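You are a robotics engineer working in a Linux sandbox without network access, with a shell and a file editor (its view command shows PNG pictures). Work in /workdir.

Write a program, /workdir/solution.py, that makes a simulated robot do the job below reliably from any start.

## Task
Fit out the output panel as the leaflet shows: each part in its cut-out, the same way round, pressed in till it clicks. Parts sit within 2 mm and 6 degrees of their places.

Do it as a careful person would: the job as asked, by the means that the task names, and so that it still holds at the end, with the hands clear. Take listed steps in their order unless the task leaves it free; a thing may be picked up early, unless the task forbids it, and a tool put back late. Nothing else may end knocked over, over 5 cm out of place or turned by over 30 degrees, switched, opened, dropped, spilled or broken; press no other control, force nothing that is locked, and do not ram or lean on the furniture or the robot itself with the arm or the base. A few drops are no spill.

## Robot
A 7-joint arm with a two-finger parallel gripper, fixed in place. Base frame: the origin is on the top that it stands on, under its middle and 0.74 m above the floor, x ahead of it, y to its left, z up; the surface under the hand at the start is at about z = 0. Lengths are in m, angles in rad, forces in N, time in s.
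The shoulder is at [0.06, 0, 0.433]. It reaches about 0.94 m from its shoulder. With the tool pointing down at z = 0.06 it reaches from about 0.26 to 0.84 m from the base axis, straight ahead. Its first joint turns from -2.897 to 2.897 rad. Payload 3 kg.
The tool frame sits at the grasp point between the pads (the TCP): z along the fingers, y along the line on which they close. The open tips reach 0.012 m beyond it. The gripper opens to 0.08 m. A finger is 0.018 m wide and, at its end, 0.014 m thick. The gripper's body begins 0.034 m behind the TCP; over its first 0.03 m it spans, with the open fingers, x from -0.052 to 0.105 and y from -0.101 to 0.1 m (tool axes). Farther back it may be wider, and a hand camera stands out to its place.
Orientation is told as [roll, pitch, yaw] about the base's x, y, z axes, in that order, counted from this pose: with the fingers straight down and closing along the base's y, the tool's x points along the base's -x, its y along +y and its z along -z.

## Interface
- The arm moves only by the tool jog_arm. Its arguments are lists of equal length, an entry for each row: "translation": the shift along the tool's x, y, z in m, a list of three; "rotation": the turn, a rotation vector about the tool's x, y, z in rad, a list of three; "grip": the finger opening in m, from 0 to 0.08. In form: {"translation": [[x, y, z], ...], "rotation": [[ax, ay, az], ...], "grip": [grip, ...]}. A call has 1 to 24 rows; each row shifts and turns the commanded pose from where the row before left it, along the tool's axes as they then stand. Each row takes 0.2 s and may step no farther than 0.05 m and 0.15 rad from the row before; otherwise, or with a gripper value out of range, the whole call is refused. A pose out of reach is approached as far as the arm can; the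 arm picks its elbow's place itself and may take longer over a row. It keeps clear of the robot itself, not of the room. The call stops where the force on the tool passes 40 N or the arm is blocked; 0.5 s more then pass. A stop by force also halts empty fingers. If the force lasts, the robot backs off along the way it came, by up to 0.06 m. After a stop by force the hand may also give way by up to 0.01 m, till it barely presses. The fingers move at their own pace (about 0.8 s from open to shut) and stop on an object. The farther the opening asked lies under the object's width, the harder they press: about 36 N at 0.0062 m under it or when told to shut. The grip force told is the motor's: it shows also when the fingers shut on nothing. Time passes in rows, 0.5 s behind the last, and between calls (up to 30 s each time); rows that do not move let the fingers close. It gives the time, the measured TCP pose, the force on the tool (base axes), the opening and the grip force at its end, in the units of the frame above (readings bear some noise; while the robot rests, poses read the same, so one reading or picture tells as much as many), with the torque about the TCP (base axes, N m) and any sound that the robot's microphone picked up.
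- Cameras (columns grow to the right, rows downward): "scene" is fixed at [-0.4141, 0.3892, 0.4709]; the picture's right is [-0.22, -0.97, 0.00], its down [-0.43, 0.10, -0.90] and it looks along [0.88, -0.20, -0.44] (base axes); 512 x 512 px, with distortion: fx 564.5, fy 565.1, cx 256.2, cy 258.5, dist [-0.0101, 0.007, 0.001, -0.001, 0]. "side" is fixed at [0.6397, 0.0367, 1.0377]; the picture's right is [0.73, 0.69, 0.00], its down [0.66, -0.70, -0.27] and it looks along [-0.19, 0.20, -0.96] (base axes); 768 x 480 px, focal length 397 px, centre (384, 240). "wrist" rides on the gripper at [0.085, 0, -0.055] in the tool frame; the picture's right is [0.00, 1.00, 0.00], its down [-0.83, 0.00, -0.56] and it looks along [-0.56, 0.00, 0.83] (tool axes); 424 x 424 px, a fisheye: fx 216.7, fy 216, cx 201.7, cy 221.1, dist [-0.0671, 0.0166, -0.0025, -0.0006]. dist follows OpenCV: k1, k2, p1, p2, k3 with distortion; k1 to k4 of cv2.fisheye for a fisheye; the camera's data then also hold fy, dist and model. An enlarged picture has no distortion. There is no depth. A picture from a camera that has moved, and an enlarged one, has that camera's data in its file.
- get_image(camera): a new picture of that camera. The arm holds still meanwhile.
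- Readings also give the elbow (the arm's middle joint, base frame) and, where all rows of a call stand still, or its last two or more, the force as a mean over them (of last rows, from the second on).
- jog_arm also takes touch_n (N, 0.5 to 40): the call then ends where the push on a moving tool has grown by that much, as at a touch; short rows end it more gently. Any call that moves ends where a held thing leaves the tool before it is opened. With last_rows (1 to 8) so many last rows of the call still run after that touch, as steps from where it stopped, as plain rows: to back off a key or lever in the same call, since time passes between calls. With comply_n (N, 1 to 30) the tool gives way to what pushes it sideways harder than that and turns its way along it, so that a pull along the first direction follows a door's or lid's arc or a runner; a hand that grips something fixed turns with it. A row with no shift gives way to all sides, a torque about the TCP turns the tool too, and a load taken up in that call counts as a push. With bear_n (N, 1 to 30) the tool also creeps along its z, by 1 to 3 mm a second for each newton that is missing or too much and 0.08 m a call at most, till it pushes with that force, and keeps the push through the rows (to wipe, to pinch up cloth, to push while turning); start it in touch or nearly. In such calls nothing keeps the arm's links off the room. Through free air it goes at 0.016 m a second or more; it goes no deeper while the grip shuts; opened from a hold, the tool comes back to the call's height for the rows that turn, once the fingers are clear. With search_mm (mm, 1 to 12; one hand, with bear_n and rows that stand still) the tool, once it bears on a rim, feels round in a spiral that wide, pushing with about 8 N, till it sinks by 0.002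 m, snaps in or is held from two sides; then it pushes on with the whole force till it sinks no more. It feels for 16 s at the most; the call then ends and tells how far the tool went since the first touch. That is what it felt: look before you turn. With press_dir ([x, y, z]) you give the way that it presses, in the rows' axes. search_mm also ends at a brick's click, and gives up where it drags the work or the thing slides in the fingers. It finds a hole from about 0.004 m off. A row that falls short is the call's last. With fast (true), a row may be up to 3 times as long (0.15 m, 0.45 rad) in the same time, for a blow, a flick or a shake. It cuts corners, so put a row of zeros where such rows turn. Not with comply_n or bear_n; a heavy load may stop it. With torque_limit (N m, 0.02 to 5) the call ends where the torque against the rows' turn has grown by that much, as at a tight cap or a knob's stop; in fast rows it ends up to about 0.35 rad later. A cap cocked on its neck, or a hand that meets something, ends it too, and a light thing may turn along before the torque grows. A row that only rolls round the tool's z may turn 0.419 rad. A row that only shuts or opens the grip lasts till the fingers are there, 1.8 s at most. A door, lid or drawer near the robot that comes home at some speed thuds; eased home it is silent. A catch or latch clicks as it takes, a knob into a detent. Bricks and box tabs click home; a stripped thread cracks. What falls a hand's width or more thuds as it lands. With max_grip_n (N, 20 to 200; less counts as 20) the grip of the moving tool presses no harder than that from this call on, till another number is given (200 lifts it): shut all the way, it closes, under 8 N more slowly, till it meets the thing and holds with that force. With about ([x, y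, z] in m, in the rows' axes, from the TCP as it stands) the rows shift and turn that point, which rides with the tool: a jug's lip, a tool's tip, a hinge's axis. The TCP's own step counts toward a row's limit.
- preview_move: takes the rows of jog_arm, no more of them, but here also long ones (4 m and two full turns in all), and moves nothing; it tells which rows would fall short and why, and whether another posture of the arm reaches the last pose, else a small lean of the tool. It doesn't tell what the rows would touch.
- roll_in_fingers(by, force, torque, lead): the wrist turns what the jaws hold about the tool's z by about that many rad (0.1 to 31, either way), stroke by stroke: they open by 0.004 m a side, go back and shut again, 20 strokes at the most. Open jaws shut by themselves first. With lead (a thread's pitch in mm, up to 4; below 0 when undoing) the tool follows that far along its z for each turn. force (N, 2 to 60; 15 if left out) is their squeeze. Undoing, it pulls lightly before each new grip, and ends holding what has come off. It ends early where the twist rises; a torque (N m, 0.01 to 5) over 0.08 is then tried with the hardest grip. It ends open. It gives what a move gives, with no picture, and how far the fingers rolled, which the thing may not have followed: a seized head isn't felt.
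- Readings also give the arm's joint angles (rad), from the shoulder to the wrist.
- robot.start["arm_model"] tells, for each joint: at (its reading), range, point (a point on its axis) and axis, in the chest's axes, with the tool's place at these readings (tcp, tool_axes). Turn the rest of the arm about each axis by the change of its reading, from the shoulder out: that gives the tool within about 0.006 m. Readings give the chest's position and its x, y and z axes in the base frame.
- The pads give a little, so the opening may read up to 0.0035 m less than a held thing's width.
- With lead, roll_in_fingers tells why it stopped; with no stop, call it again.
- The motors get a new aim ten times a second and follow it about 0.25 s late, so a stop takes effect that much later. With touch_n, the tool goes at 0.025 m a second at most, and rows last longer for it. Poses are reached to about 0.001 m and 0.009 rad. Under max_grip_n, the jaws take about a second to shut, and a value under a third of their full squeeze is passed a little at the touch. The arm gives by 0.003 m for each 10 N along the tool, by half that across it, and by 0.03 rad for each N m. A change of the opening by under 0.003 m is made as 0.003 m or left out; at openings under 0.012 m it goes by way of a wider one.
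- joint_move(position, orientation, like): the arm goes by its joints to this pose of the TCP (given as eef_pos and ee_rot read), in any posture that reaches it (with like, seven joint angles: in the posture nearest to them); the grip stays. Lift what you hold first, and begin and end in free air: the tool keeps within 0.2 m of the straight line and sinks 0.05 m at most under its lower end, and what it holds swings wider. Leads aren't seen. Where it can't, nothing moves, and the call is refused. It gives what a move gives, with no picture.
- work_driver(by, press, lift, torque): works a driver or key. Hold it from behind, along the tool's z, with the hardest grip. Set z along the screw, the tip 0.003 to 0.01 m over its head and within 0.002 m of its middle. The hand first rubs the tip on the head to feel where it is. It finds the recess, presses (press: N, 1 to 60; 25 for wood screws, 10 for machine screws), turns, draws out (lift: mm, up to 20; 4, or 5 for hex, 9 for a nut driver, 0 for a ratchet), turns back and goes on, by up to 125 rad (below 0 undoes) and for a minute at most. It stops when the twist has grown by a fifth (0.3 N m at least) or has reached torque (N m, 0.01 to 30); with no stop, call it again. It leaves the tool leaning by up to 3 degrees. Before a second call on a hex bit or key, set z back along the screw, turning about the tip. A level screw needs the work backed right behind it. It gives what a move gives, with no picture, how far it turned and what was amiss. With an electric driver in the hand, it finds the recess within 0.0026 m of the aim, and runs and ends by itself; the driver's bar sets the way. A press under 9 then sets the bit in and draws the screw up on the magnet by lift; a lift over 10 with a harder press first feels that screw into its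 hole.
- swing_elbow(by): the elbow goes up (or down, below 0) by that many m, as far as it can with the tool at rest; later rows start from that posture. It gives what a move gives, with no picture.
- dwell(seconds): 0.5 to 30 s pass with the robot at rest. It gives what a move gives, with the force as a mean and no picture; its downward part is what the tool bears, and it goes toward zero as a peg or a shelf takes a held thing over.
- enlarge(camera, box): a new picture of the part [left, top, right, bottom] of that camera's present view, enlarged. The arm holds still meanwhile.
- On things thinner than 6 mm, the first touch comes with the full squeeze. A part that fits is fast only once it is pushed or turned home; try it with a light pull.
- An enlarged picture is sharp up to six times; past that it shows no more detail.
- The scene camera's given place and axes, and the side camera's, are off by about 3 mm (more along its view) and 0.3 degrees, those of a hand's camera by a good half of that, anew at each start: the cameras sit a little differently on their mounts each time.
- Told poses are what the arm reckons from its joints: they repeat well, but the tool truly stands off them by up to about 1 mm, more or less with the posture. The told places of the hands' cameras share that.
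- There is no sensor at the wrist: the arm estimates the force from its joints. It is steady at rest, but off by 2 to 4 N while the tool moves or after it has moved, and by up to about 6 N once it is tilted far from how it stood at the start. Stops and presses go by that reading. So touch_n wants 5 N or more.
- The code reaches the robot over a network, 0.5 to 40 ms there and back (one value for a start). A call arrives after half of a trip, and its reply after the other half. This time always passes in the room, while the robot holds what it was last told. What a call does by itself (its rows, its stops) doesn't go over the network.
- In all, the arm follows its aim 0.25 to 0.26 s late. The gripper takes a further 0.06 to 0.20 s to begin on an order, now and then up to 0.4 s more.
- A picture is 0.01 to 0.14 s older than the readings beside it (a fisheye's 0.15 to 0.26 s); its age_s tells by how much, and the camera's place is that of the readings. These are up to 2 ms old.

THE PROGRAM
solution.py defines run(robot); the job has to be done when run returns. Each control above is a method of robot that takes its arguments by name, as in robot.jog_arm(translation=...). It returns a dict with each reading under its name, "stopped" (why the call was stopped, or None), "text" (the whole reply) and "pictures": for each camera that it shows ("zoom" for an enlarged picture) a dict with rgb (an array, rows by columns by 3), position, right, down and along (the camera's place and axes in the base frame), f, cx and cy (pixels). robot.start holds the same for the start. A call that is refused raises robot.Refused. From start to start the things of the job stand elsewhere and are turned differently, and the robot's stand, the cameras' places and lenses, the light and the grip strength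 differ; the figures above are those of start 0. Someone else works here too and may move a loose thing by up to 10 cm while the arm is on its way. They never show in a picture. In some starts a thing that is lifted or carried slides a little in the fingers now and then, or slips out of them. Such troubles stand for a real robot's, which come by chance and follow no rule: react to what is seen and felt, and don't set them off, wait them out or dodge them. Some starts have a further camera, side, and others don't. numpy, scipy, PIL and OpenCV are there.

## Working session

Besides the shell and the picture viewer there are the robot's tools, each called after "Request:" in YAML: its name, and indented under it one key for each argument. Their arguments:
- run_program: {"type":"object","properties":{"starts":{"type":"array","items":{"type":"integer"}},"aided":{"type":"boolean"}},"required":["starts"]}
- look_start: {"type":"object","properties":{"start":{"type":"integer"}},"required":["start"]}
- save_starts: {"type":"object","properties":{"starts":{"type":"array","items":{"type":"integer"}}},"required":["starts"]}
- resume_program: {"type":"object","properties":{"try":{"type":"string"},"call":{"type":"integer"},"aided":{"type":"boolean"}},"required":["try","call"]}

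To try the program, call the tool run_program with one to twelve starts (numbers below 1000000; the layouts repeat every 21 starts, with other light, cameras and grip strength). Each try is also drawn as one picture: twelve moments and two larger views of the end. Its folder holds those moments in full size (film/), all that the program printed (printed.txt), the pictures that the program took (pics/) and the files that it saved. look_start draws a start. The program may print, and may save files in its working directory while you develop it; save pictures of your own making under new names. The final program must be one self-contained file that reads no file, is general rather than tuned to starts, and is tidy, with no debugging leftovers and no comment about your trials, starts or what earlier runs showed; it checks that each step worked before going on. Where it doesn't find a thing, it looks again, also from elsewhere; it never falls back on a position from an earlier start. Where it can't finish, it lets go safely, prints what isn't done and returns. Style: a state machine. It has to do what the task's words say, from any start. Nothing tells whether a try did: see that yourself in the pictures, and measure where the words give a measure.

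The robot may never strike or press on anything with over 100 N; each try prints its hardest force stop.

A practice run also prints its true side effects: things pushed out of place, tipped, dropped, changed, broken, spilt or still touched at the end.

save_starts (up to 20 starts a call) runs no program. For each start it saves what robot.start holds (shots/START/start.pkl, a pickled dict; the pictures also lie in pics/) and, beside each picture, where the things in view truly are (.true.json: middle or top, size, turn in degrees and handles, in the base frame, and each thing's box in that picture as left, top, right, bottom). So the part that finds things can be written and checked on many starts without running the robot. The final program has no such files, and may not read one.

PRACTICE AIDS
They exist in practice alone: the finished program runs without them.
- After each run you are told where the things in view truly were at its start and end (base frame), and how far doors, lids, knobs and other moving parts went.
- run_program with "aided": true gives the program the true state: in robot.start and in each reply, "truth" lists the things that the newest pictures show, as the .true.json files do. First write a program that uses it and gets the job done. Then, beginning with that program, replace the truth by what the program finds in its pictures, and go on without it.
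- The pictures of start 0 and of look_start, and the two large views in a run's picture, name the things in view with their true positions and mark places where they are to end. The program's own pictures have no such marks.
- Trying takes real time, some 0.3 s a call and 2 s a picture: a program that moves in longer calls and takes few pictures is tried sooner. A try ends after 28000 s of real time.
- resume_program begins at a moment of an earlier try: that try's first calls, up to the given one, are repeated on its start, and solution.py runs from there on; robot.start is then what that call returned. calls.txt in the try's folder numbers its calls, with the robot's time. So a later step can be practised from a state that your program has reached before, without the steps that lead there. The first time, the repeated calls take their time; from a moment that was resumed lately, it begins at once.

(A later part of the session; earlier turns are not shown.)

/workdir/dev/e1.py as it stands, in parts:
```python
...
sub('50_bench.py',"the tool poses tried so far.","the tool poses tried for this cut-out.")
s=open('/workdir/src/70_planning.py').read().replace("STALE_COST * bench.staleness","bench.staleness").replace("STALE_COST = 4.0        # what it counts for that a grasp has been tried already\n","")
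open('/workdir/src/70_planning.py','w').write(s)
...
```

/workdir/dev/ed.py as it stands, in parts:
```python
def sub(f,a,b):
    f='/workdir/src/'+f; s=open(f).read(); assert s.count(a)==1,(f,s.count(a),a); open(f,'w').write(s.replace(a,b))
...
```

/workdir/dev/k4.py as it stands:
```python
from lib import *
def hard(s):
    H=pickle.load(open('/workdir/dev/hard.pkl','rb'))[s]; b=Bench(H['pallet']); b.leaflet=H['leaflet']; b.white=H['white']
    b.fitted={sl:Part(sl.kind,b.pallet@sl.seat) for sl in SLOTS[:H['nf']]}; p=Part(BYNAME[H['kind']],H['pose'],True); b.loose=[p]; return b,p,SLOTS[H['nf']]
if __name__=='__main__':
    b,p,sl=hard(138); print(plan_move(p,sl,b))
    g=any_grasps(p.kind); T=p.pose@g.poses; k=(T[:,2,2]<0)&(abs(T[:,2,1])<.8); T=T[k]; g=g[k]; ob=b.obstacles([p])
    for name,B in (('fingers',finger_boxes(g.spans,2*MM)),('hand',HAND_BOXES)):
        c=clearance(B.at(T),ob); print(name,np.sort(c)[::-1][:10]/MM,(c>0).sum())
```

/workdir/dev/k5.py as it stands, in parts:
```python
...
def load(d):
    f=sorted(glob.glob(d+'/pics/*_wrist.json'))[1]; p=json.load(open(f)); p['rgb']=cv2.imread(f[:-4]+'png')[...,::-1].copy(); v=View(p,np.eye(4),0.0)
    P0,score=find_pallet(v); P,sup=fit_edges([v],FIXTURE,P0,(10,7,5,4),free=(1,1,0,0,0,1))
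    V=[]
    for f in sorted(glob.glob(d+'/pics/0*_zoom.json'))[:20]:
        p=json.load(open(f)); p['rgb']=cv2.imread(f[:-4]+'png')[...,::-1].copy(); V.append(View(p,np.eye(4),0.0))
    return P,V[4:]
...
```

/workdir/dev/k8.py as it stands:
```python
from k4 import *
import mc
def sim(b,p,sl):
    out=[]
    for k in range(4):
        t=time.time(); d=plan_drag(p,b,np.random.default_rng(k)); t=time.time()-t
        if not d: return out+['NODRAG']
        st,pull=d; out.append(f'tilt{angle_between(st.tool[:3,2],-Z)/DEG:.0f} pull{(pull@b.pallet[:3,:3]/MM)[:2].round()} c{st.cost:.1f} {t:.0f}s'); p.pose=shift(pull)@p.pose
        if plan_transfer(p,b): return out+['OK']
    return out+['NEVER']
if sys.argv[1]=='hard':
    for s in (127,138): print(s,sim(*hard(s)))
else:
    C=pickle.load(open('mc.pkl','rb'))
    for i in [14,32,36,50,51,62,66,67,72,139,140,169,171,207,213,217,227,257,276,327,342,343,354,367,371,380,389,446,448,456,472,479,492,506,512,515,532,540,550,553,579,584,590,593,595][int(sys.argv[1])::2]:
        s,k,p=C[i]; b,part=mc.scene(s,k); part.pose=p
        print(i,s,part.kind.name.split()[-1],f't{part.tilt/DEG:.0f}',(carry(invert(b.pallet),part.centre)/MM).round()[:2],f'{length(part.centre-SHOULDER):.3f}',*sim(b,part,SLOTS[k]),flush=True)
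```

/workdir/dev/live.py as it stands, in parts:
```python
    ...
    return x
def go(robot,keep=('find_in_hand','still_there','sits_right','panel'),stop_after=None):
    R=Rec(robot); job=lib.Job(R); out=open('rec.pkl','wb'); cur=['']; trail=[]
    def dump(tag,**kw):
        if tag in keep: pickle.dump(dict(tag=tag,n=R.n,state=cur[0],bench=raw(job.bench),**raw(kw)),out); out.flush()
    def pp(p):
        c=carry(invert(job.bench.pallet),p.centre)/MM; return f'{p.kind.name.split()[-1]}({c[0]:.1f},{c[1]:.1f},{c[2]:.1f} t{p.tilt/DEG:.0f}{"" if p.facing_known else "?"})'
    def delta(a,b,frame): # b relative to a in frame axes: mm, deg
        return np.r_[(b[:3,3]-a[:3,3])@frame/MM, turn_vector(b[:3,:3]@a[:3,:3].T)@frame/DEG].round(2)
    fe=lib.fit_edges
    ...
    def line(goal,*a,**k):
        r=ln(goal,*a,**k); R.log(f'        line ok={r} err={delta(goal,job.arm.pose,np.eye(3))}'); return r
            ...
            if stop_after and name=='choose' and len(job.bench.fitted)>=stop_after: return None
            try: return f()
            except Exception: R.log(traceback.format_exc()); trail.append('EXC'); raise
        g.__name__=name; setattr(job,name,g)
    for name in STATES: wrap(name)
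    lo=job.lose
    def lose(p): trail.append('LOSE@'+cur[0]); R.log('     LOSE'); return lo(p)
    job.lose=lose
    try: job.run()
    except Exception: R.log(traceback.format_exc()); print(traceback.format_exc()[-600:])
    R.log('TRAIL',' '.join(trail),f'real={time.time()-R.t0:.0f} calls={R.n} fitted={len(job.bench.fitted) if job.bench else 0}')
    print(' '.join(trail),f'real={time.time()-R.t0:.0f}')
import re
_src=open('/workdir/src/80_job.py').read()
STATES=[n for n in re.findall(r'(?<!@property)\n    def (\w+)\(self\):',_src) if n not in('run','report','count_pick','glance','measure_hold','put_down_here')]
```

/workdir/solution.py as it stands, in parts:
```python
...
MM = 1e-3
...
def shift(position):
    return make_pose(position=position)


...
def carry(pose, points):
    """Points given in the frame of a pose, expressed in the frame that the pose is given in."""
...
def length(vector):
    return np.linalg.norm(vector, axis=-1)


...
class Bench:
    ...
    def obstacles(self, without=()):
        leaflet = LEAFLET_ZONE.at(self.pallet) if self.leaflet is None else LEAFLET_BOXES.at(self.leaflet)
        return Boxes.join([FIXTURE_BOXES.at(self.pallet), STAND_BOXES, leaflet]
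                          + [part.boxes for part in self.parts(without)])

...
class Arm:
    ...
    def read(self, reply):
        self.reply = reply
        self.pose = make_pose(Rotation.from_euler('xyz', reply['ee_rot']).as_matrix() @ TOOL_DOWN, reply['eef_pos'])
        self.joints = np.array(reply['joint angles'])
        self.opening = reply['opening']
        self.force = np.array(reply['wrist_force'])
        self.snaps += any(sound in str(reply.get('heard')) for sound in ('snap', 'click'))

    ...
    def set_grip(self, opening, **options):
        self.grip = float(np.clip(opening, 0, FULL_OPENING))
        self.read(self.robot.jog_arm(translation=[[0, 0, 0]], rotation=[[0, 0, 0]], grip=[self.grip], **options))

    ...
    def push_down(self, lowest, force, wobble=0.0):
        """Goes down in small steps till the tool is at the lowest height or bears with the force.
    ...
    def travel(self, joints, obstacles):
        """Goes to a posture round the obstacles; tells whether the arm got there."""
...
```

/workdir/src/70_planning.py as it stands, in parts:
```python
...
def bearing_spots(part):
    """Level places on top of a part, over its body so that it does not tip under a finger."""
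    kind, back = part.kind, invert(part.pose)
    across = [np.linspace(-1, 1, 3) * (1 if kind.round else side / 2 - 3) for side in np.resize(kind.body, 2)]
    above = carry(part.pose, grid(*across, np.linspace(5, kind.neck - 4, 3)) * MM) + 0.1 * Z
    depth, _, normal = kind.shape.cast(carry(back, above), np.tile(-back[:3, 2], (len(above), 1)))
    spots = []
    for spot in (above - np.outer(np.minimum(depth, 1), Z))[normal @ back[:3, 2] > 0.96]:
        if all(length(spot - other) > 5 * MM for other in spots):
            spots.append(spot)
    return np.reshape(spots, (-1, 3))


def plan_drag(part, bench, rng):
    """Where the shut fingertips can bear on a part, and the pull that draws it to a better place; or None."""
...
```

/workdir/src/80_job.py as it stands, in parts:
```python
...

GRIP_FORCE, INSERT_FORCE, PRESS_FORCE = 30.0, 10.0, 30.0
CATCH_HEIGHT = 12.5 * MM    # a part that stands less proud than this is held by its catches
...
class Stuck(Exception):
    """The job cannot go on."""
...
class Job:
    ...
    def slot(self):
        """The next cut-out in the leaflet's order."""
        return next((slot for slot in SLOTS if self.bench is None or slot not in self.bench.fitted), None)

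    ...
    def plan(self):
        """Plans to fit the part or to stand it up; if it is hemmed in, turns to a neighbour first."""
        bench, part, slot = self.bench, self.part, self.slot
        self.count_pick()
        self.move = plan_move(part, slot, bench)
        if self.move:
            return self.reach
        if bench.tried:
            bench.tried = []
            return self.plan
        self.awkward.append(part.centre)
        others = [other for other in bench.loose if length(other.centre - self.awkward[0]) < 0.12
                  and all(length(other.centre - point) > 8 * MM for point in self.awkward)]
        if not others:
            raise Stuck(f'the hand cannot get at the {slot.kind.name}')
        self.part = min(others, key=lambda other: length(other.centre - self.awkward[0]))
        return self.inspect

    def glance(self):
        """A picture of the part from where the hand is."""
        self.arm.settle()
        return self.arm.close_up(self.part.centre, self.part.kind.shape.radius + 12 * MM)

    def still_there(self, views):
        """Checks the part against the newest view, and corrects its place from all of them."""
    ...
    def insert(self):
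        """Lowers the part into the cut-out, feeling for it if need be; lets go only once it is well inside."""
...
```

```bash
cd /workdir/dev; export OMP_NUM_THREADS=1 OPENBLAS_NUM_THREADS=1; (timeout 560 python k8.py 0 > k8_0.txt 2>&1 &) ; timeout 560 python k8.py 1 > k8_1.txt 2>&1; sleep 5; sort -n k8_0.txt k8_1.txt | cut -c1-200
```

```text
14 8 switch t85 [421. -11.] 0.971 NODRAG
32 18 meter t0 [417. -45.] 0.963 tilt32 pull[-13. -48.] c4.6 5s OK
36 1 switch t0 [259. 221.] 0.915 NODRAG
50 2 switch t170 [446.  97.] 0.986 NODRAG
51 14 switch t0 [348. 144.] 0.956 tilt48 pull[-50.  -0.] c4.5 4s OK
62 14 switch t0 [341. 172.] 0.961 NODRAG
66 8 meter t0 [236. 228.] 0.881 tilt24 pull[-13. -48.] c4.5 1s OK
67 4 meter t83 [441.  88.] 0.967 NODRAG
72 13 switch t85 [394. 161.] 0.965 tilt40 pull[-48. -13.] c5.1 7s OK
139 1 switch t0 [248. 216.] 0.904 NODRAG
140 13 switch t85 [435.  52.] 0.968 tilt52 pull[-25. -43.] c5.2 7s OK
169 4 meter t83 [413. 161.] 0.972 tilt40 pull[-13. -48.] c4.7 5s OK
171 1 lamp t86 [275. 230.] 0.935 NODRAG
207 7 module t84 [446. -90.] 0.963 tilt36 pull[-43.  25.] c4.4 5s OK
213 19 switch t0 [411. 183.] 0.984 NODRAG
217 8 switch t85 [414.  60.] 0.978 NODRAG
227 18 module t180 [378. 151.] 0.967 NODRAG
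257 13 module t84 [446.  -4.] 0.966 NODRAG
276 6 module t84 [452.  25.] 0.968 NODRAG
327 19 switch t0 [310. 235.] 0.936 tilt28 pull[-25. -43.] c4.5 2s OK
342 14 switch t0 [262. 223.] 0.919 NODRAG
343 1 breaker t84 [401. -76.] 0.953 NODRAG
354 2 switch t170 [439.  40.] 0.967 tilt44 pull[-50.  -0.] c5.2 5s OK
367 10 switch t85 [431. -30.] 0.962 tilt40 pull[-43. -25.] c4.1 5s OK
371 4 meter t83 [441. 128.] 0.982 NODRAG
380 9 meter t0 [337. 188.] 0.965 tilt40 pull[-50.   0.] c6.7 6s OK
389 14 switch t0 [323. 163.] 0.942 tilt32 pull[-50.  -0.] c5.2 2s OK
446 21 breaker t84 [196. 225.] 0.858 tilt24 pull[ 25. -43.] c4.8 0s OK
448 8 meter t0 [266. 228.] 0.904 tilt24 pull[-13. -48.] c4.4 2s OK
456 18 module t180 [381. 146.] 0.969 NODRAG
472 9 meter t0 [241. 208.] 0.898 tilt20 pull[ -6. -24.] c4.7 1s OK
479 3 module t180 [436.  15.] 0.965 tilt40 pull[-43. -25.] c4.3 5s OK
492 7 module t84 [436. -18.] 0.971 NODRAG
506 10 switch t85 [436.  32.] 0.984 NODRAG
512 10 switch t85 [449. -52.] 0.971 NODRAG
515 7 switch t85 [410.  52.] 0.970 NODRAG
532 7 switch t85 [323. 173.] 0.952 NODRAG
540 14 switch t0 [326. 149.] 0.940 tilt32 pull[-48.  13.] c4.6 2s OK
550 7 switch t85 [295. 163.] 0.926 NODRAG
553 13 module t84 [448. -55.] 0.960 tilt32 pull[-48. -13.] c4.4 5s OK
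579 18 lamp t86 [427. -17.] 0.977 NODRAG
584 2 switch t170 [424.  61.] 0.959 tilt32 pull[-43. -25.] c4.4 4s OK
590 9 meter t0 [355. 171.] 0.973 tilt52 pull[-50.   0.] c6.3 7s OK
593 7 module t84 [435. -26.] 0.968 NODRAG
595 1 lamp t86 [344. 164.] 0.964 NODRAG
```

```bash
cd /workdir/dev; export OMP_NUM_THREADS=1 OPENBLAS_NUM_THREADS=1; python - <<'E'
from ed import *
sub('80_job.py',"""        if not others:
            raise Stuck(f'the hand cannot get at the {slot.kind.name}')
        self.part = min(others, key=lambda other: length(other.centre - self.awkward[0]))
        return self.inspect
""","""        self.part = min(others or bench.loose, key=lambda other: length(other.centre - self.awkward[0]))
        return self.inspect if others else self.drag

    def drag(self):
        \"\"\"Draws a part that the jaws cannot get round to a better place, with the fingertips on top of it.\"\"\"
        arm, bench, part = self.arm, self.bench, self.part
        way, planned, self.awkward = plan_drag(part, bench, self.rng), part.centre, []
        if way is None:
            raise Stuck(f'the hand cannot get at the {part.kind.name}')
        station, pull = way
        lane = (station.mouth - station.tool)[:3, 3]
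        arm.set_grip(0)
        if arm.travel(station.joints, bench.obstacles()) and self.still_there([self.glance()]):
            tool = shift(part.centre - planned) @ station.tool
            if arm.line(shift(0.08 * lane) @ tool, 5 * MM, touch_n=10):
                arm.push_down(tool[2, 3] - 5 * MM, DRAG_FORCE)
                arm.line(shift(pull) @ arm.aim, 3 * MM, touch_n=15)
                part.pose = shift((arm.pose - tool)[:3, 3] * (1 - Z)) @ part.pose
            arm.line(shift(lane) @ arm.pose, 5 * MM)
        return self.inspect
""")
sub('80_job.py',"GRIP_FORCE, INSERT_FORCE, PRESS_FORCE = 30.0, 10.0, 30.0","GRIP_FORCE, DRAG_FORCE, INSERT_FORCE, PRESS_FORCE = 30.0, 5.0, 10.0, 30.0")
sub('70_planning.py','''    """Level places on top of a part, over its body so that it does not tip under a finger."""''','''    """Level places on top of a part, off any control, and over its body so that it does not tip."""''')
sub('70_planning.py','''        if all(length(spot - other) > 5 * MM for other in spots):
''','''        on_control = np.isfinite(kind.ledge) and carry(back, spot)[2] > (kind.face + 1) * MM
        if not on_control and all(length(spot - other) > 5 * MM for other in spots):
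''')
E
cat > /workdir/dev/resume_drag.py <<'E'
import sys; sys.path.insert(0,'/workdir/dev')
import live, lib, pickle, k4
from lib import *
def run(robot):
    s=127 if abs(robot.start['eef_pos'][0])>0.5 else 138
    H=pickle.load(open('/workdir/dev/hard.pkl','rb'))[s]; b,p,sl=k4.hard(s)
    robot.start.setdefault('pictures',{}); robot.start['pictures']['wrist']=robot.get_image(camera='wrist')['pictures']['wrist']
    def prep(job):
        job.bench=b; job.part=p; job.arm.mount=H['mount']; job.arm.grip=job.arm.opening; job.regions=[]
        job.rise=lambda: job.inspect
    live.go(robot,stop_after=H['nf']+1,prep=prep)
E
python - <<'E'
s=open('/workdir/dev/live.py').read()
s=s.replace("stop_after=None):","stop_after=None,prep=None):").replace("    try: job.run()\n","    if prep: prep(job)\n    try: job.run()\n")
open('/workdir/dev/live.py','w').write(s)
E
cat rec.py; sed -n '508,520p' ../runs/029_start127/calls.txt | cut -c1-200;  sed -n '230,240p' ../runs/029_start138/calls.txt | cut -c1-200; cp /workdir/solution.py built_029.py; cp resume_drag.py /workdir/solution.py
```

```text
import pickle,time
class Rec:
    """Logs every call of the robot."""
    def __init__(s,robot):
        s.robot=robot; s.start=robot.start; s.Refused=robot.Refused; s.f=open('log.txt','w',buffering=1); s.t0=time.time(); s.n=0; s.truth=robot.start.get('truth')
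    def log(s,*a): print(*a,file=s.f)
    def __getattr__(s,name):
        def call(**kw):
            t=time.time(); s.n+=1
            short={k:v for k,v in kw.items() if k not in('translation','rotation','grip','like','position','orientation')}
            if 'grip' in kw: short['n']=len(kw['grip']); short['g']=round(kw['grip'][-1],4)
            try: r=getattr(s.robot,name)(**kw)
            except s.Refused as e: s.log(f'  #{s.n} {name} REFUSED {e}',kw); raise
            if r.get('truth'): s.truth=r['truth']
            ex={k:v for k,v in r.items() if k not in('text','pictures','truth','time_s','eef_pos','ee_rot','wrist_force','wrist_torque','opening','grasp_force','joint angles','elbow','chest position','chest axes',"joints allow a turn about the tool's z of") and v is not None}
            dq=f" dq={max(abs(a-b) for a,b in zip(kw['like'],r['joint angles'])):.2f} q={[round(x,2) for x in r['joint angles']]}" if 'like' in kw else ''
            if name not in('dwell','enlarge') or ex: s.log(f"  #{s.n} {name} t={r.get('time_s')} real={t-s.t0:.0f}+{time.time()-t:.1f} {short} {r.get('eef_pos')} F={r.get('wrist_force')} op={r.get('opening')}{dq}",ex or '')
            return r
        return call
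508 554.8 s enlarge
509 558.5 s joint_move
510 559.5 s dwell
511 559.5 s enlarge
512 564.6 s joint_move
513 565.6 s joint_move
514 566.6 s dwell
515 566.6 s enlarge
516 576.2 s jog_arm
230 260.4 s joint_move
231 261.4 s dwell
232 261.4 s enlarge
233 263.4 s joint_move
234 264.4 s dwell
235 264.4 s enlarge
236 270.8 s jog_arm
```

Request:
resume_program:
  try: "029_start127"
  call: 515

```text
start 127: the program ran to its end; ended at 587 s after 11 calls; force stops 0; side effects: none; picture: runs/030_start127/film.png
truly, at the start (base frame, m): mains outlet middle [0.25, 0.319, 0.025], turned 55.0 degrees; mains outlet middle [0.167, 0.274, 0.028], turned 178.0 degrees; volt meter middle [0.752, 0.072, 0.027], turned 106.0 degrees; charging module middle [0.637, 0.031, 0.01], turned 172.0 degrees; rocker switch middle [0.711, 0.334, 0.017], turned 97.0 degrees; reset breaker middle [0.834, 0.058, 0.017], turned -158.0 degrees; pilot lamp middle [0.788, 0.348, 0.008], turned 82.0 degrees; panel leaflet middle [0.515, 0.459, 0.133], turned 0.0 degrees; output panel middle [0.505, 0.19, 0.042], turned 0.0 degrees; output panel pallet middle [0.505, 0.19, 0.023], turned 0.0 degrees
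truly, at the end (base frame, m): mains outlet middle [0.473, 0.188, 0.038], turned 0.0 degrees; mains outlet middle [0.415, 0.188, 0.038], turned 0.0 degrees; volt meter middle [0.541, 0.212, 0.039], turned 0.0 degrees; charging module middle [0.541, 0.164, 0.037], turned 0.0 degrees; rocker switch middle [0.603, 0.21, 0.041], turned 0.0 degrees; reset breaker middle [0.834, 0.058, 0.017], turned -158.0 degrees; pilot lamp middle [0.843, 0.326, 0.008], turned -70.0 degrees; panel leaflet middle [0.515, 0.459, 0.133], turned 0.0 degrees; output panel middle [0.505, 0.19, 0.042], turned 0.0 degrees; output panel pallet middle [0.505, 0.19, 0.023], turned 0.0 degrees
Cannot go on: the hand cannot get at the pilot lamp
Not fitted: pilot lamp, reset breaker
EXC LET_GO real=19
```

Request:
resume_program:
  try: "029_start138"
  call: 235

```text
start 138: the program ran to its end; ended at 867 s after 477 calls; force stops 0; side effects: none; picture: runs/031_start138/film.png
truly, at the start (base frame, m): mains outlet middle [0.019, 0.326, 0.028], turned 3.0 degrees; mains outlet middle [0.171, 0.157, 0.024], turned -38.0 degrees; volt meter middle [0.694, 0.362, 0.027], turned -96.0 degrees; charging module middle [0.705, 0.272, 0.019], turned 157.0 degrees; rocker switch middle [0.621, 0.147, 0.014], turned -111.0 degrees; reset breaker middle [0.512, 0.263, 0.024], turned -178.0 degrees; pilot lamp middle [0.63, 0.42, 0.015], turned -19.0 degrees; output panel middle [0.355, 0.29, 0.042], turned 0.0 degrees; output panel pallet middle [0.355, 0.29, 0.023], turned 0.0 degrees
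truly, at the end (base frame, m): mains outlet middle [0.265, 0.288, 0.038], turned 0.0 degrees; mains outlet middle [0.323, 0.288, 0.038], turned 0.0 degrees; volt meter middle [0.694, 0.362, 0.027], turned -96.0 degrees; charging module middle [0.705, 0.272, 0.019], turned 157.0 degrees; rocker switch middle [0.621, 0.147, 0.014], turned -111.0 degrees; reset breaker middle [0.512, 0.263, 0.024], turned -178.0 degrees; pilot lamp middle [0.63, 0.42, 0.015], turned -19.0 degrees; output panel middle [0.355, 0.29, 0.042], turned 0.0 degrees; output panel pallet middle [0.355, 0.29, 0.023], turned 0.0 degrees; panel leaflet middle [0.337, 0.562, 0.133], turned 4.0 degrees
Fitted: mains outlet
Not fitted: volt meter, charging module, rocker switch, pilot lamp, reset breaker
LOSE@inspect LOSE@inspect outT0 WITHDRAW LOSE@inspect outT0 LOSE@carry_over outT82 outF0 real=496
```

```bash
cd /workdir; grep -v "dwell\|enlarge" runs/030_start127/log.txt | cut -c1-200 | head -40; echo; grep -E "^==|found|LOSE|move |still" runs/031_start138/log.txt | cut -c1-220 | head -90
```

```text
== inspect real=0 #0 lamp(338.2,136.2,8.4 t85)
  #1 joint_move t=567.4 real=0+0.5 {} [0.7984, 0.3374, 0.1015] F=[1.3, 2.4, 0.7] op=0.0459 dq=0.05 q=[0.46, 1.29, -0.01, 0.89, -0.22, 0.79, 0.85] 
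  #4 joint_move t=571.3 real=2+1.7 {} [0.814, 0.277, 0.1567] F=[0.6, 2.2, 0.4] op=0.0459 dq=0.09 q=[0.32, 1.33, 0.09, 0.63, -0.09, 1.18, -0.68] 
  #7 joint_move t=576.4 real=4+2.4 {} [0.8358, 0.296, 0.1078] F=[1.2, 0.8, 0.5] op=0.0459 dq=0.04 q=[0.29, 1.36, 0.04, 0.79, 0.57, 0.8, 1.76] 
     found 3 views ['lamp(338.7,136.4,7.8 t85)'] left [] 0.6s
== plan real=8 #9 lamp(338.7,136.4,7.8 t85)
== drag real=12 #9 lamp(338.7,136.4,7.8 t85)
Traceback (most recent call last):
  File "/workdir/dev/live.py", line 67, in g
    try: return f()
                ~^^
  File "/workdir/src/80_job.py", line 185, in drag
    raise Stuck(f'the hand cannot get at the {part.kind.name}')
lib.Stuck: the hand cannot get at the pilot lamp

== let_go real=14 #9 lamp(338.7,136.4,7.8 t85)
  #10 jog_arm t=586.5 real=14+4.8 {'touch_n': 10, 'n': 12, 'g': 0.0459} [0.8354, 0.2964, 0.1681] F=[1.3, 0.4, -1.2] op=0.0459 
        line ok=True err=[-0.4   0.4   0.2  -0.   -0.    0.11]
TRAIL EXC LET_GO real=19 calls=10 fitted=5

== inspect real=0 #0 outlet(-248.1,-155.3,13.9 t0)
  #1 joint_move t=265.4 real=0+0.6 {} [0.1937, 0.134, 0.1446] F=[2.0, 2.6, -0.7] op=0.0577 dq=0.01 q=[0.86, 0.37, -0.45, 2.76, -2.37, -0.37, -0.35] 
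  #4 joint_move t=269.0 real=2+1.5 {} [0.4586, 0.2068, 0.2297] F=[-0.3, 0.0, -1.1] op=0.0577 dq=0.01 q=[0.65, 0.09, -0.24, 2.63, -1.18, 0.24, -1.71] 
  #5 joint_move t=271.6 real=3+1.7 {} [0.4681, 0.1789, 0.3565] F=[0.4, 0.2, -0.7] op=0.0577 dq=0.04 q=[0.46, -0.2, -0.04, 2.5, -0.01, 0.85, -3.06] 
  #6 joint_move t=273.0 real=5+0.8 {} [0.1871, 0.2145, 0.1238] F=[-1.4, 0.9, 1.2] op=0.0577 dq=0.05 q=[0.84, 0.21, 0.14, 2.86, 0.11, 0.52, -3.04] 
  #9 joint_move t=275.6 real=7+1.1 {} [0.1068, 0.2484, 0.1234] F=[0.1, 0.0, -1.3] op=0.0577 dq=0.07 q=[1.34, 0.22, 0.05, 2.84, -0.18, 0.53, -3.14] 
     found 3 views ['outlet(-248.5,-154.5,15.9 t3?)'] left [] 1.4s
  #12 joint_move t=279.5 real=10+1.7 {} [0.1869, 0.2151, 0.1233] F=[-2.3, 0.7, -0.3] op=0.0577 dq=0.04 q=[0.85, 0.21, 0.14, 2.86, 0.12, 0.51, -3.05] 
  #15 joint_move t=282.1 real=13+0.9 {} [0.3707, 0.3199, 0.3579] F=[-0.3, 0.9, -2.4] op=0.0577 dq=0.01 q=[0.79, -0.2, 0.01, 2.5, 0.0, 0.85, -3.05] 
  #16 joint_move t=284.9 real=14+1.6 {} [0.4547, 0.2636, 0.2164] F=[-0.4, 0.2, -1.3] op=0.0577 dq=0.07 q=[0.57, 0.18, -0.07, 2.54, -1.31, 0.18, -1.55] 
  #17 joint_move t=287.6 real=15+1.7 {} [0.2155, 0.1045, 0.1234] F=[0.8, 1.5, -0.5] op=0.0577 dq=0.03 q=[0.23, 0.57, -0.05, 2.57, -2.64, -0.47, -0.05] 
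  #20 joint_move t=290.6 real=18+1.2 {} [0.1917, 0.1574, 0.1445] F=[-0.1, 0.0, 1.4] op=0.0577 dq=0.01 q=[1.0, 0.4, -0.41, 2.67, -2.51, -0.41, -0.28] 
  #23 joint_move t=294.3 real=20+1.6 {} [0.4296, 0.288, 0.2379] F=[-2.0, -0.7, -1.4] op=0.0577 dq=0.02 q=[0.77, 0.1, -0.19, 2.58, -1.25, 0.22, -1.73] 
  #24 joint_move t=297.0 real=22+1.6 {} [0.431, 0.2469, 0.357] F=[-1.0, 0.3, -1.5] op=0.0577 dq=0.04 q=[0.62, -0.2, -0.04, 2.5, -0.01, 0.85, -3.17] 
  #25 joint_move t=298.9 real=23+1.1 {} [0.1063, 0.2483, 0.1232] F=[-0.7, -0.1, -1.5] op=0.0577 dq=0.07 q=[1.34, 0.22, 0.05, 2.84, -0.17, 0.53, -3.15] 
     found 4 views ['outlet(-248.0,-154.1,16.8 t0)'] left [] 0.7s
== plan real=26 #27 outlet(-248.0,-154.1,16.8 t0)
== drag real=27 #27 outlet(-248.0,-154.1,16.8 t0)
  #29 joint_move t=307.8 real=32+1.3 {} [0.1401, 0.4384, 0.3568] F=[-0.3, 1.2, -0.9] op=0.0 dq=0.00 q=[1.39, -0.2, -0.0, 2.5, -0.0, 0.85, -3.15] 
  #30 joint_move t=313.5 real=33+3.2 {} [0.19, 0.1282, 0.0665] F=[-0.3, 2.8, 3.8] op=0.0 dq=0.00 q=[0.31, 0.68, 0.1, 2.56, 0.38, 1.0, 0.02] 
     still_there True -9/148
== inspect real=45 #37 outlet(-199.9,-179.3,16.8 t0)
  #38 joint_move t=326.9 real=45+0.6 {} [0.2382, 0.1021, 0.1055] F=[-1.7, 3.2, 2.3] op=0.0 dq=0.01 q=[0.17, 0.57, 0.1, 2.53, 0.23, 1.15, 0.07] 
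  #39 joint_move t=331.8 real=46+2.7 {} [0.2003, 0.156, 0.0981] F=[0.1, 1.6, 0.1] op=0.0 dq=0.06 q=[0.71, 0.29, 0.09, 2.93, -0.05, 0.38, -3.08] 
  #42 joint_move t=334.6 real=49+1.1 {} [0.2641, 0.0807, 0.1268] F=[-3.1, 2.3, -0.6] op=0.0 dq=0.07 q=[0.79, 0.18, -0.41, 2.94, 0.71, 0.53, -3.2] 
  #45 joint_move t=338.1 real=52+1.4 {} [0.4722, 0.1697, 0.3561] F=[-0.6, 1.0, 0.6] op=0.0 dq=0.03 q=[0.42, -0.2, -0.03, 2.5, -0.01, 0.84, -3.2] 
  #46 joint_move t=341.2 real=53+1.7 {} [0.4572, 0.185, 0.2026] F=[-3.6, -0.1, -0.7] op=0.0 dq=0.05 q=[0.58, 0.15, -0.2, 2.62, -1.11, 0.27, -1.99] 
  #47 joint_move t=343.5 real=55+1.3 {} [0.1986, 0.122, 0.1095] F=[-0.6, -0.2, 1.3] op=0.0 dq=0.05 q=[0.87, 0.5, -0.49, 2.76, -2.15, -0.31, -0.86] 
     found 3 views [] left [array([-230., -153.,   25.])] 0.5s
  #50 joint_move t=345.8 real=57+0.8 {} [0.1989, 0.1222, 0.1094] F=[-0.5, -0.2, 1.2] op=0.0 dq=0.05 q=[0.87, 0.5, -0.49, 2.76, -2.15, -0.31, -0.86] 
  #53 joint_move t=349.3 real=59+1.4 {} [0.4571, 0.1808, 0.2017] F=[-1.0, -0.5, -0.8] op=0.0 dq=0.02 q=[0.61, 0.15, -0.23, 2.63, -1.07, 0.27, -2.04] 
  #54 joint_move t=351.6 real=61+1.3 {} [0.4737, 0.1669, 0.3575] F=[0.1, 0.4, -1.5] op=0.0 dq=0.02 q=[0.4, -0.2, -0.02, 2.5, -0.01, 0.85, -3.22] 
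  #55 joint_move t=353.5 real=62+1.1 {} [0.1836, 0.2208, 0.1265] F=[-1.9, 0.7, 1.7] op=0.0 dq=0.07 q=[1.13, 0.21, -0.04, 2.84, -0.17, 0.54, -3.19] 
  #58 joint_move t=355.9 real=64+0.8 {} [0.2004, 0.1554, 0.0983] F=[0.0, 1.9, -1.0] op=0.0 dq=0.05 q=[0.72, 0.29, 0.08, 2.94, -0.04, 0.36, -3.08] 
  #61 joint_move t=358.7 real=66+1.0 {} [0.2637, 0.0812, 0.1264] F=[-0.5, 1.6, 0.6] op=0.0 dq=0.07 q=[0.79, 0.18, -0.4, 2.94, 0.72, 0.53, -3.21] 
     found 4 views [] left [array([-232., -153.,   24.])] 0.6s
     LOSE
== choose real=69 #63 outlet(-199.9,-179.3,16.8 t0)
== search real=69 #63 outlet(-199.9,-179.3,16.8 t0)
  #64 joint_move t=362.2 real=69+1.4 {} [0.1857, 0.2268, 0.2984] F=[-0.2, 2.3, -1.1] op=0.0 dq=0.00 q=[1.19, -0.52, -0.1, 2.91, -0.13, 1.05, -3.26] 
  #70 joint_move t=365.4 real=72+1.2 {} [0.3841, 0.1102, 0.221] F=[-2.0, 1.7, 3.2] op=0.0 dq=0.03 q=[0.48, 0.23, -0.23, 2.4, 0.22, 1.27, -3.05] 
  #76 joint_move t=369.2 real=76+1.6 {} [0.0639, 0.2687, 0.2646] F=[-0.7, -0.1, -1.2] op=0.0 dq=0.04 q=[1.66, -0.24, 0.02, 2.79, -0.23, 1.1, -3.4] 
     found 12 views ['outlet(-246.1,-154.2,15.3 t1)'] left [array([-228., -158.,   39.]), array([-275., -127.,   19.])] 3.7s
== choose real=83 #81 outlet(-199.9,-179.3,16.8 t0)
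== search real=83 #81 outlet(-199.9,-179.3,16.8 t0)
  #82 joint_move t=375.0 real=83+2.5 {} [0.0641, 0.2682, 0.3039] F=[-0.1, 0.6, -1.6] op=0.0 dq=0.03 q=[1.66, -0.35, 0.03, 2.77, -0.21, 1.23, -3.43] 
  #83 joint_move t=377.1 real=86+1.4 {} [0.1826, 0.1644, 0.1204] F=[-0.5, 0.3, 0.8] op=0.0 dq=0.11 q=[1.82, 0.28, -0.75, 2.93, 0.81, 0.57, -3.43] 
  #86 joint_move t=380.1 real=88+1.3 {} [0.2761, 0.39, 0.3573] F=[-0.3, 0.0, 0.0] op=0.0 dq=0.01 q=[1.06, -0.2, 0.0, 2.5, -0.01, 0.85, -2.88] 
  #87 joint_move t=381.6 real=89+0.9 {} [0.2992, 0.0847, 0.187] F=[-0.5, 2.1, 2.8] op=0.0 dq=0.04 q=[0.65, -0.07, -0.41, 2.91, 0.29, 0.72, -2.9] 
  #90 joint_move t=384.5 real=91+1.1 {} [0.2363, 0.1613, 0.1495] F=[-2.0, 0.2, -0.1] op=0.0 dq=0.05 q=[0.48, 0.08, 0.19, 2.92, 0.3, 0.58, -3.01] 
     found 3 views ['outlet(-245.2,-154.5,15.2 t1)'] left [] 1.0s
== choose real=94 #92 outlet(-199.9,-179.3,16.8 t0)
== search real=94 #92 outlet(-199.9,-179.3,16.8 t0)
  #93 joint_move t=388.4 real=94+1.6 {} [0.1365, 0.2613, 0.1296] F=[1.0, -0.9, 0.0] op=0.0 dq=0.06 q=[1.13, 0.22, 0.11, 2.79, 0.11, 0.58, -3.05] 
  #96 joint_move t=391.0 real=97+1.0 {} [0.0225, 0.2623, 0.1294] F=[0.0, -0.3, -0.8] op=0.0 dq=0.07 q=[1.67, 0.21, 0.07, 2.81, -0.32, 0.57, -3.18] 
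  #99 joint_move t=394.3 real=99+1.3 {} [0.2586, 0.1621, 0.1673] F=[0.3, 0.7, 1.1] op=0.0 dq=0.07 q=[0.84, 0.02, -0.24, 2.9, 0.43, 0.65, -2.94] 
     found 3 views ['outlet(-246.7,-154.5,14.2 t0)'] left [] 0.6s
== choose real=102 #101 outlet(-199.9,-179.3,16.8 t0)
== search real=102 #101 outlet(-199.9,-179.3,16.8 t0)
  #102 joint_move t=397.8 real=102+1.4 {} [0.1151, 0.3314, 0.3198] F=[0.2, -0.6, -1.0] op=0.0 dq=0.01 q=[1.42, -0.46, -0.01, 2.84, -0.01, 0.81, -3.04] 
  #108 joint_move t=400.9 real=106+1.2 {} [0.2616, 0.1986, 0.2642] F=[-1.4, 1.0, 0.3] op=0.0 dq=0.01 q=[0.69, -0.34, -0.15, 2.91, 0.55, 0.9, -2.48] 
  #114 joint_move t=403.8 real=109+1.1 {} [0.2614, 0.3804, 0.2641] F=[0.6, 0.5, 0.8] op=0.0 dq=0.04 q=[0.92, 0.18, 0.07, 2.27, 0.23, 1.19, -2.81] 
     found 12 views ['outlet(-246.7,-154.2,14.5 t1?)'] left [] 1.9s
== choose real=114 #119 outlet(-199.9,-179.3,16.8 t0)
== search real=114 #119 outlet(-199.9,-179.3,16.8 t0)
  #120 joint_move t=409.3 real=114+2.3 {} [0.665, 0.3003, 0.3198] F=[0.4, 0.4, 0.2] op=0.0 dq=0.03 q=[0.42, 0.52, 0.05, 1.61, -0.02, 1.06, -2.93] 
  #126 joint_move t=415.8 real=118+2.9 {} [0.5059, 0.2593, 0.2986] F=[-0.4, -0.8, -0.8] op=0.0 dq=0.14 q=[0.53, 0.03, -0.01, 2.53, -0.27, 0.29, 0.49] 
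  #132 joint_move t=421.3 real=123+2.4 {} [0.6234, 0.1695, 0.2979] F=[-1.8, 1.0, 0.7] op=0.0 dq=0.05 q=[0.16, 0.27, 0.07, 2.1, 0.42, 0.74, -1.64] 
     found 12 views ['breaker(156.7,-26.1,24.0 t84)', 'module(350.5,-16.5,19.9 t93)', 'switch(266.6,-141.9,14.6 t171?)', 'meter(339.3,72.5,27.9 t1)', 'lamp(274.8,130.5,15.6 t49)'] left [] 6.6s
== choose real=134 #137 outlet(-199.9,-179.3,16.8 t0)
== inspect real=134 #137 outlet(-246.7,-154.2,14.5 t1?)
  #138 joint_move t=431.6 real=134+4.9 {} [0.1874, 0.2159, 0.1247] F=[0.4, 1.7, -0.5] op=0.0 dq=0.05 q=[0.85, 0.21, 0.14, 2.85, 0.12, 0.52, -3.05] 
  #141 joint_move t=434.2 real=140+0.9 {} [0.3706, 0.3193, 0.3574] F=[0.9, 0.1, -0.9] op=0.0 dq=0.01 q=[0.79, -0.2, 0.01, 2.5, 0.0, 0.85, -3.05] 
  #142 joint_move t=437.0 real=141+1.5 {} [0.4543, 0.2647, 0.2176] F=[-1.5, -0.3, -0.4] op=0.0 dq=0.07 q=[0.57, 0.18, -0.08, 2.54, -1.32, 0.18, -1.55] 
  #143 joint_move t=439.7 real=142+1.5 {} [0.2166, 0.1057, 0.1239] F=[1.0, 1.8, 0.6] op=0.0 dq=0.03 q=[0.24, 0.57, -0.05, 2.57, -2.64, -0.47, -0.05] 
  #146 joint_move t=443.6 real=145+1.6 {} [0.3371, 0.3865, 0.2167] F=[-0.9, 0.0, -0.7] op=0.0 dq=0.03 q=[0.85, 0.18, 0.0, 2.53, -1.32, 0.2, -1.62] 
  #147 joint_move t=446.4 real=147+1.6 {} [0.0831, 0.445, 0.357] F=[-0.5, 0.5, 0.3] op=0.0 dq=0.01 q=[1.53, -0.2, -0.01, 2.5, 0.0, 0.85, -3.18] 
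  #148 joint_move t=447.8 real=148+0.8 {} [0.0784, 0.2462, 0.1242] F=[-0.4, 0.4, -0.7] op=0.0 dq=0.01 q=[1.47, 0.21, 0.05, 2.86, -0.29, 0.53, -3.17] 
     found 3 views ['outlet(-248.2,-153.5,16.3 t1)'] left [] 0.6s
== plan real=151 #150 outlet(-248.2,-153.5,16.3 t1)
== drag real=152 #150 outlet(-248.2,-153.5,16.3 t1)
  #152 joint_move t=455.5 real=157+0.9 {} [0.0839, 0.4454, 0.3576] F=[-0.9, 0.7, -1.1] op=0.0 dq=0.03 q=[1.49, -0.2, 0.03, 2.5, 0.01, 0.85, -3.18] 
  #153 joint_move t=460.5 real=158+2.7 {} [0.1901, 0.129, 0.0663] F=[0.5, 1.5, 3.8] op=0.0 dq=0.01 q=[0.32, 0.69, 0.1, 2.56, 0.38, 1.0, 0.02] 
     still_there True -6/148
== inspect real=169 #160 outlet(-206.9,-190.5,16.3 t1)
  #161 joint_move t=475.4 real=169+1.4 {} [0.3404, 0.0533, 0.0424] F=[0.3, 0.4, 0.0] op=0.0 dq=0.01 q=[0.52, 0.59, -0.21, 2.63, -0.97, 0.41, -0.42] 
  #162 joint_move t=477.8 real=171+1.4 {} [0.1914, 0.1107, 0.1091] F=[0.8, 0.5, -0.7] op=0.0 dq=0.01 q=[0.76, 0.47, -0.41, 2.78, -2.2, -0.26, -0.84] 
  #165 joint_move t=481.1 real=173+1.4 {} [0.4572, 0.1613, 0.2001] F=[-1.6, -2.2, -2.2] op=0.0 dq=0.01 q=[0.56, 0.14, -0.21, 2.64, -1.09, 0.3, -1.99] 
  #166 joint_move t=483.4 real=175+1.4 {} [0.4786, 0.1526, 0.3572] F=[-0.9, 1.0, 0.2] op=0.0 dq=0.01 q=[0.36, -0.2, -0.01, 2.5, 0.0, 0.85, -3.12] 
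  #167 joint_move t=484.9 real=176+0.8 {} [0.204, 0.1976, 0.1256] F=[-0.9, 0.7, -0.7] op=0.0 dq=0.03 q=[0.85, 0.2, 0.09, 2.87, -0.13, 0.53, -3.13] 
```

```bash
cd /workdir; awk '/^== drag/{p=1} /^== inspect/{p=0} p' runs/031_start138/log.txt | grep -v "dwell\|enlarge" | cut -c1-200; grep -E "^==|found|LOSE|move T|move F|still" runs/031_start138/log.txt | grep -v joint_move | cut -c1-200 | sed -n '28,75p'
```

```text
== drag real=27 #27 outlet(-248.0,-154.1,16.8 t0)
  #28 jog_arm t=305.7 real=29+3.0 {'n': 1, 'g': 0.0} [0.1068, 0.2487, 0.1232] F=[-0.9, 0.3, -1.6] op=0.0 {'mean force': [-0.82, 0.08, -1.52]}
  #29 joint_move t=307.8 real=32+1.3 {} [0.1401, 0.4384, 0.3568] F=[-0.3, 1.2, -0.9] op=0.0 dq=0.00 q=[1.39, -0.2, -0.0, 2.5, -0.0, 0.85, -3.15] 
  #30 joint_move t=313.5 real=33+3.2 {} [0.19, 0.1282, 0.0665] F=[-0.3, 2.8, 3.8] op=0.0 dq=0.00 q=[0.31, 0.68, 0.1, 2.56, 0.38, 1.0, 0.02] 
     fit part n=1 free=110000 d=[-0.18 -0.36 -0.38  0.   -0.    0.  ] sup=0.94
     still_there True -9/148
  #33 jog_arm t=317.4 real=38+1.5 {'touch_n': 10, 'n': 11, 'g': 0.0} [0.1412, 0.1285, 0.0432] F=[-0.4, 1.2, 3.0] op=0.0 
        line ok=True err=[ 0.02  0.76  0.59 -0.05  0.11  0.1 ]
  #34 jog_arm t=318.1 real=39+0.7 {'n': 1, 'g': 0.0} [0.1411, 0.1283, 0.0413] F=[-0.7, 2.0, 4.4] op=0.0 
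        line ok=True err=[-0.08  0.56  0.19 -0.05  0.11  0.1 ]
  #35 jog_arm t=318.9 real=40+0.7 {'n': 1, 'g': 0.0} [0.1414, 0.1283, 0.0409] F=[0.5, 2.3, 10.5] op=0.0 
        line ok=True err=[ 0.2   0.73  1.79 -0.05  0.23  0.1 ]
  #36 jog_arm t=322.8 real=41+2.5 {'touch_n': 15, 'n': 17, 'g': 0.0} [0.1846, 0.1029, 0.0393] F=[-2.6, 2.6, 2.2] op=0.0 
        line ok=True err=[ 0.1   0.33  0.19 -0.    0.11  0.  ]
  #37 jog_arm t=325.9 real=43+1.7 {'n': 13, 'g': 0.0} [0.238, 0.1027, 0.0659] F=[0.2, 2.2, 2.3] op=0.0 
        line ok=True err=[-0.53 -0.2   0.3   0.    0.    0.  ]
== drag real=152 #150 outlet(-248.2,-153.5,16.3 t1)
  #151 jog_arm t=454.0 real=155+2.6 {'n': 1, 'g': 0.0} [0.0785, 0.2463, 0.1242] F=[-0.3, 0.2, -1.0] op=0.0 {'mean force': [-0.33, 0.17, -0.78]}
  #152 joint_move t=455.5 real=157+0.9 {} [0.0839, 0.4454, 0.3576] F=[-0.9, 0.7, -1.1] op=0.0 dq=0.03 q=[1.49, -0.2, 0.03, 2.5, 0.01, 0.85, -3.18] 
  #153 joint_move t=460.5 real=158+2.7 {} [0.1901, 0.129, 0.0663] F=[0.5, 1.5, 3.8] op=0.0 dq=0.01 q=[0.32, 0.69, 0.1, 2.56, 0.38, 1.0, 0.02] 
     fit part n=1 free=110000 d=[-0.53 -0.91 -1.11 -0.   -0.    0.  ] sup=0.94
     still_there True -6/148
  #156 jog_arm t=464.4 real=162+1.6 {'touch_n': 10, 'n': 11, 'g': 0.0} [0.1413, 0.1275, 0.0427] F=[0.0, 1.2, 3.1] op=0.0 
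        line ok=True err=[-0.56 -0.61  0.65  0.12  0.23  0.26]
  #157 jog_arm t=465.2 real=163+0.7 {'n': 1, 'g': 0.0} [0.1414, 0.128, 0.0413] F=[-0.7, 0.0, 3.1] op=0.0 
        line ok=True err=[-0.46 -0.11  0.75  0.12  0.23  0.26]
  #158 jog_arm t=465.9 real=164+0.7 {'n': 1, 'g': 0.0} [0.1418, 0.128, 0.041] F=[-0.1, 0.3, 9.7] op=0.0 
        line ok=True err=[-0.19 -0.15  2.45  0.12  0.4   0.26]
  #159 jog_arm t=469.8 real=165+2.7 {'touch_n': 15, 'n': 17, 'g': 0.0} [0.1776, 0.092, 0.0396] F=[-2.5, 3.4, 4.0] op=0.0 
        line ok=True err=[ 0.25 -0.79  1.05  0.12  0.17  0.26]
  #160 jog_arm t=472.9 real=168+1.7 {'n': 13, 'g': 0.0} [0.2323, 0.0913, 0.0674] F=[-3.1, 2.3, 4.4] op=0.0 
        line ok=True err=[ 0.77 -0.7   1.5   0.   -0.    0.06]
== drag real=182 #172 outlet(-245.2,-153.4,16.1 t3)
  #173 jog_arm t=493.0 real=184+2.5 {'n': 1, 'g': 0.0} [0.2461, 0.1554, 0.1256] F=[-0.5, 2.4, 0.8] op=0.0 {'mean force': [-0.3, 2.47, 0.56]}
  #174 joint_move t=497.9 real=186+3.0 {} [0.1923, 0.128, 0.0652] F=[-1.5, 1.8, 3.3] op=0.0 dq=0.00 q=[0.31, 0.69, 0.1, 2.56, 0.38, 1.0, 0.02] 
     fit part n=1 free=110000 d=[ 0.37 -0.97  0.77 -0.   -0.   -0.  ] sup=0.73
     still_there True -32/320
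  #177 jog_arm t=502.0 real=190+1.9 {'touch_n': 10, 'n': 12, 'g': 0.0} [0.1416, 0.1266, 0.0413] F=[0.0, 0.9, 7.0] op=0.0 
        line ok=True err=[-0.4  -0.53  0.31 -0.1   0.11  0.09]
  #178 jog_arm t=502.7 real=192+0.8 {'n': 1, 'g': 0.0} [0.142, 0.1267, 0.0412] F=[0.1, 0.6, 14.1] op=0.0 
        line ok=True err=[-0.   -0.43  1.71 -0.05  0.23 -0.01]
  #179 jog_arm t=503.4 real=193+0.7 {'n': 1, 'g': 0.0} [0.1412, 0.1271, 0.0412] F=[0.0, 1.8, 22.6] op=0.0 
        line ok=True err=[-0.8  -0.16  3.71 -0.05  0.4   0.1 ]
  #180 jog_arm t=507.3 real=194+2.8 {'touch_n': 15, 'n': 17, 'g': 0.0} [0.1851, 0.1019, 0.0372] F=[0.3, 1.1, 3.7] op=0.0 
        line ok=True err=[-0.2  -0.36 -0.29 -0.05 -0.   -0.01]
  #181 jog_arm t=510.2 real=197+1.6 {'n': 12, 'g': 0.0} [0.2392, 0.1011, 0.0631] F=[-0.2, 2.0, 3.9] op=0.0 
        line ok=True err=[ 0.17 -0.8  -0.4   0.    0.    0.  ]
== drag real=286 #274 outlet(-245.0,-150.3,16.5 t3)
  #275 jog_arm t=620.0 real=288+4.1 {'n': 1, 'g': 0.0} [0.2168, 0.1087, 0.1235] F=[-0.1, 2.1, -0.9] op=0.0 {'mean force': [-0.04, 2.1, -0.7]}
  #276 joint_move t=622.8 real=292+1.6 {} [0.3607, 0.1193, 0.0496] F=[-0.8, -0.5, -1.1] op=0.0 dq=0.01 q=[0.27, 0.56, 0.03, 2.6, -1.12, 0.3, -0.01] 
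  #277 joint_move t=625.5 real=294+1.5 {} [0.1923, 0.131, 0.1065] F=[-0.8, 3.1, 3.4] op=0.0 dq=0.01 q=[0.28, 0.54, 0.13, 2.62, 0.36, 1.07, 0.06] 
  #278 joint_move t=626.5 real=295+0.5 {} [0.193, 0.1304, 0.0657] F=[-1.9, 1.4, 2.4] op=0.0 dq=0.00 q=[0.31, 0.69, 0.1, 2.56, 0.38, 1.0, 0.02] 
     fit part n=1 free=110000 d=[ 0.25 -1.47  0.52 -0.   -0.   -0.  ] sup=0.61
     still_there True -62/330
  #281 jog_arm t=630.6 real=297+1.6 {'touch_n': 10, 'n': 12, 'g': 0.0} [0.1423, 0.1297, 0.0422] F=[-0.4, 2.8, 3.1] op=0.0 
        line ok=True err=[ 0.03  0.94  0.49 -0.05 -0.12  0.1 ]
  #282 jog_arm t=631.3 real=299+0.6 {'n': 1, 'g': 0.0} [0.1425, 0.1298, 0.041] F=[-1.6, 1.8, 6.8] op=0.0 
        line ok=True err=[ 0.23  1.04  0.79 -0.05 -0.   -0.01]
  #283 jog_arm t=632.0 real=299+0.7 {'n': 1, 'g': 0.0} [0.143, 0.1288, 0.0409] F=[1.0, 1.2, 16.5] op=0.0 
        line ok=True err=[ 0.79  0.35  2.69 -0.05  0.23  0.1 ]
  #284 jog_arm t=635.9 real=300+2.6 {'touch_n': 15, 'n': 17, 'g': 0.0} [0.178, 0.0935, 0.039] F=[-1.2, 1.1, 2.3] op=0.0 
        line ok=True err=[ 0.44  0.41  0.79 -0.   -0.12  0.  ]
  #285 jog_arm t=639.0 real=303+1.6 {'n': 13, 'g': 0.0} [0.2332, 0.0929, 0.0656] F=[-0.5, 0.1, -0.1] op=0.0 
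        line ok=True err=[ 1.27 -0.6   0.3   0.    0.    0.  ]
     found 3 views ['outlet(-248.2,-153.5,16.3 t1)'] left [] 0.6s
== plan real=151 #150 outlet(-248.2,-153.5,16.3 t1)
== drag real=152 #150 outlet(-248.2,-153.5,16.3 t1)
     still_there True -6/148
== inspect real=169 #160 outlet(-206.9,-190.5,16.3 t1)
     found 3 views ['outlet(-245.2,-153.4,16.1 t3)'] left [] 0.6s
== plan real=180 #172 outlet(-245.2,-153.4,16.1 t3)
== drag real=182 #172 outlet(-245.2,-153.4,16.1 t3)
     still_there True -32/320
== inspect real=198 #181 outlet(-198.6,-179.5,16.2 t3)
     found 3 views [] left [array([-228., -152.,   27.])] 0.5s
     found 4 views [] left [array([-231., -152.,   17.])] 0.9s
     LOSE
== choose real=220 #207 outlet(-198.6,-179.5,16.2 t3)
== search real=220 #207 outlet(-198.6,-179.5,16.2 t3)
     found 12 views [] left [] 1.0s
== choose real=235 #225 outlet(-198.6,-179.5,16.2 t3)
== search real=235 #225 outlet(-198.6,-179.5,16.2 t3)
     found 12 views ['outlet(-245.7,-151.2,14.2 t2?)'] left [] 3.7s
== choose real=249 #244 outlet(-198.6,-179.5,16.2 t3)
== inspect real=249 #244 outlet(-245.7,-151.2,14.2 t2?)
     found 3 views ['outlet(-245.6,-151.8,14.2 t0)'] left [] 0.6s
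== plan real=258 #253 outlet(-245.6,-151.8,14.2 t0)
== reach real=259 #253 outlet(-245.6,-151.8,14.2 t0)
     move T0 w=46 open=76 at=[ 0. 19. 27.] tw=15 tilt 60->56 lean 4 to [ 121. -165.    1.] cost 8.5+3.0 lane=[0.9 0.1 0.5]
     still_there True -5/11
== withdraw real=269 #260 outlet(-246.5,-151.6,14.2 t0)
== inspect real=271 #262 outlet(-246.5,-151.6,14.2 t0)
     found 3 views ['outlet(-245.0,-150.3,16.5 t3)'] left [] 0.6s
== plan real=283 #274 outlet(-245.0,-150.3,16.5 t3)
== plan real=284 #274 outlet(-245.0,-150.3,16.5 t3)
== drag real=286 #274 outlet(-245.0,-150.3,16.5 t3)
     still_there True -62/330
== inspect real=304 #285 outlet(-205.5,-187.0,16.5 t3)
     found 3 views ['outlet(-245.1,-149.2,15.7 t2?)'] left [] 0.5s
     found 4 views [] left [] 0.2s
     LOSE
== choose real=332 #315 outlet(-245.1,-149.2,15.7 t2?)
== search real=332 #315 outlet(-245.1,-149.2,15.7 t2?)
     found 12 views [] left [array([-224., -159.,   14.]), array([-224., -140.,   13.])] 2.6s
== choose real=347 #335 outlet(-245.1,-149.2,15.7 t2?)
== search real=347 #335 outlet(-245.1,-149.2,15.7 t2?)
     found 3 views ['outlet(-245.4,-150.5,14.1 t0)'] left [] 0.5s
== choose real=355 #344 outlet(-245.1,-149.2,15.7 t2?)
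== inspect real=355 #344 outlet(-245.4,-150.5,14.1 t0)
     found 3 views ['outlet(-245.2,-150.3,14.6 t0)'] left [] 0.5s
== plan real=361 #353 outlet(-245.2,-150.3,14.6 t0)
== reach real=362 #353 outlet(-245.2,-150.3,14.6 t0)
```

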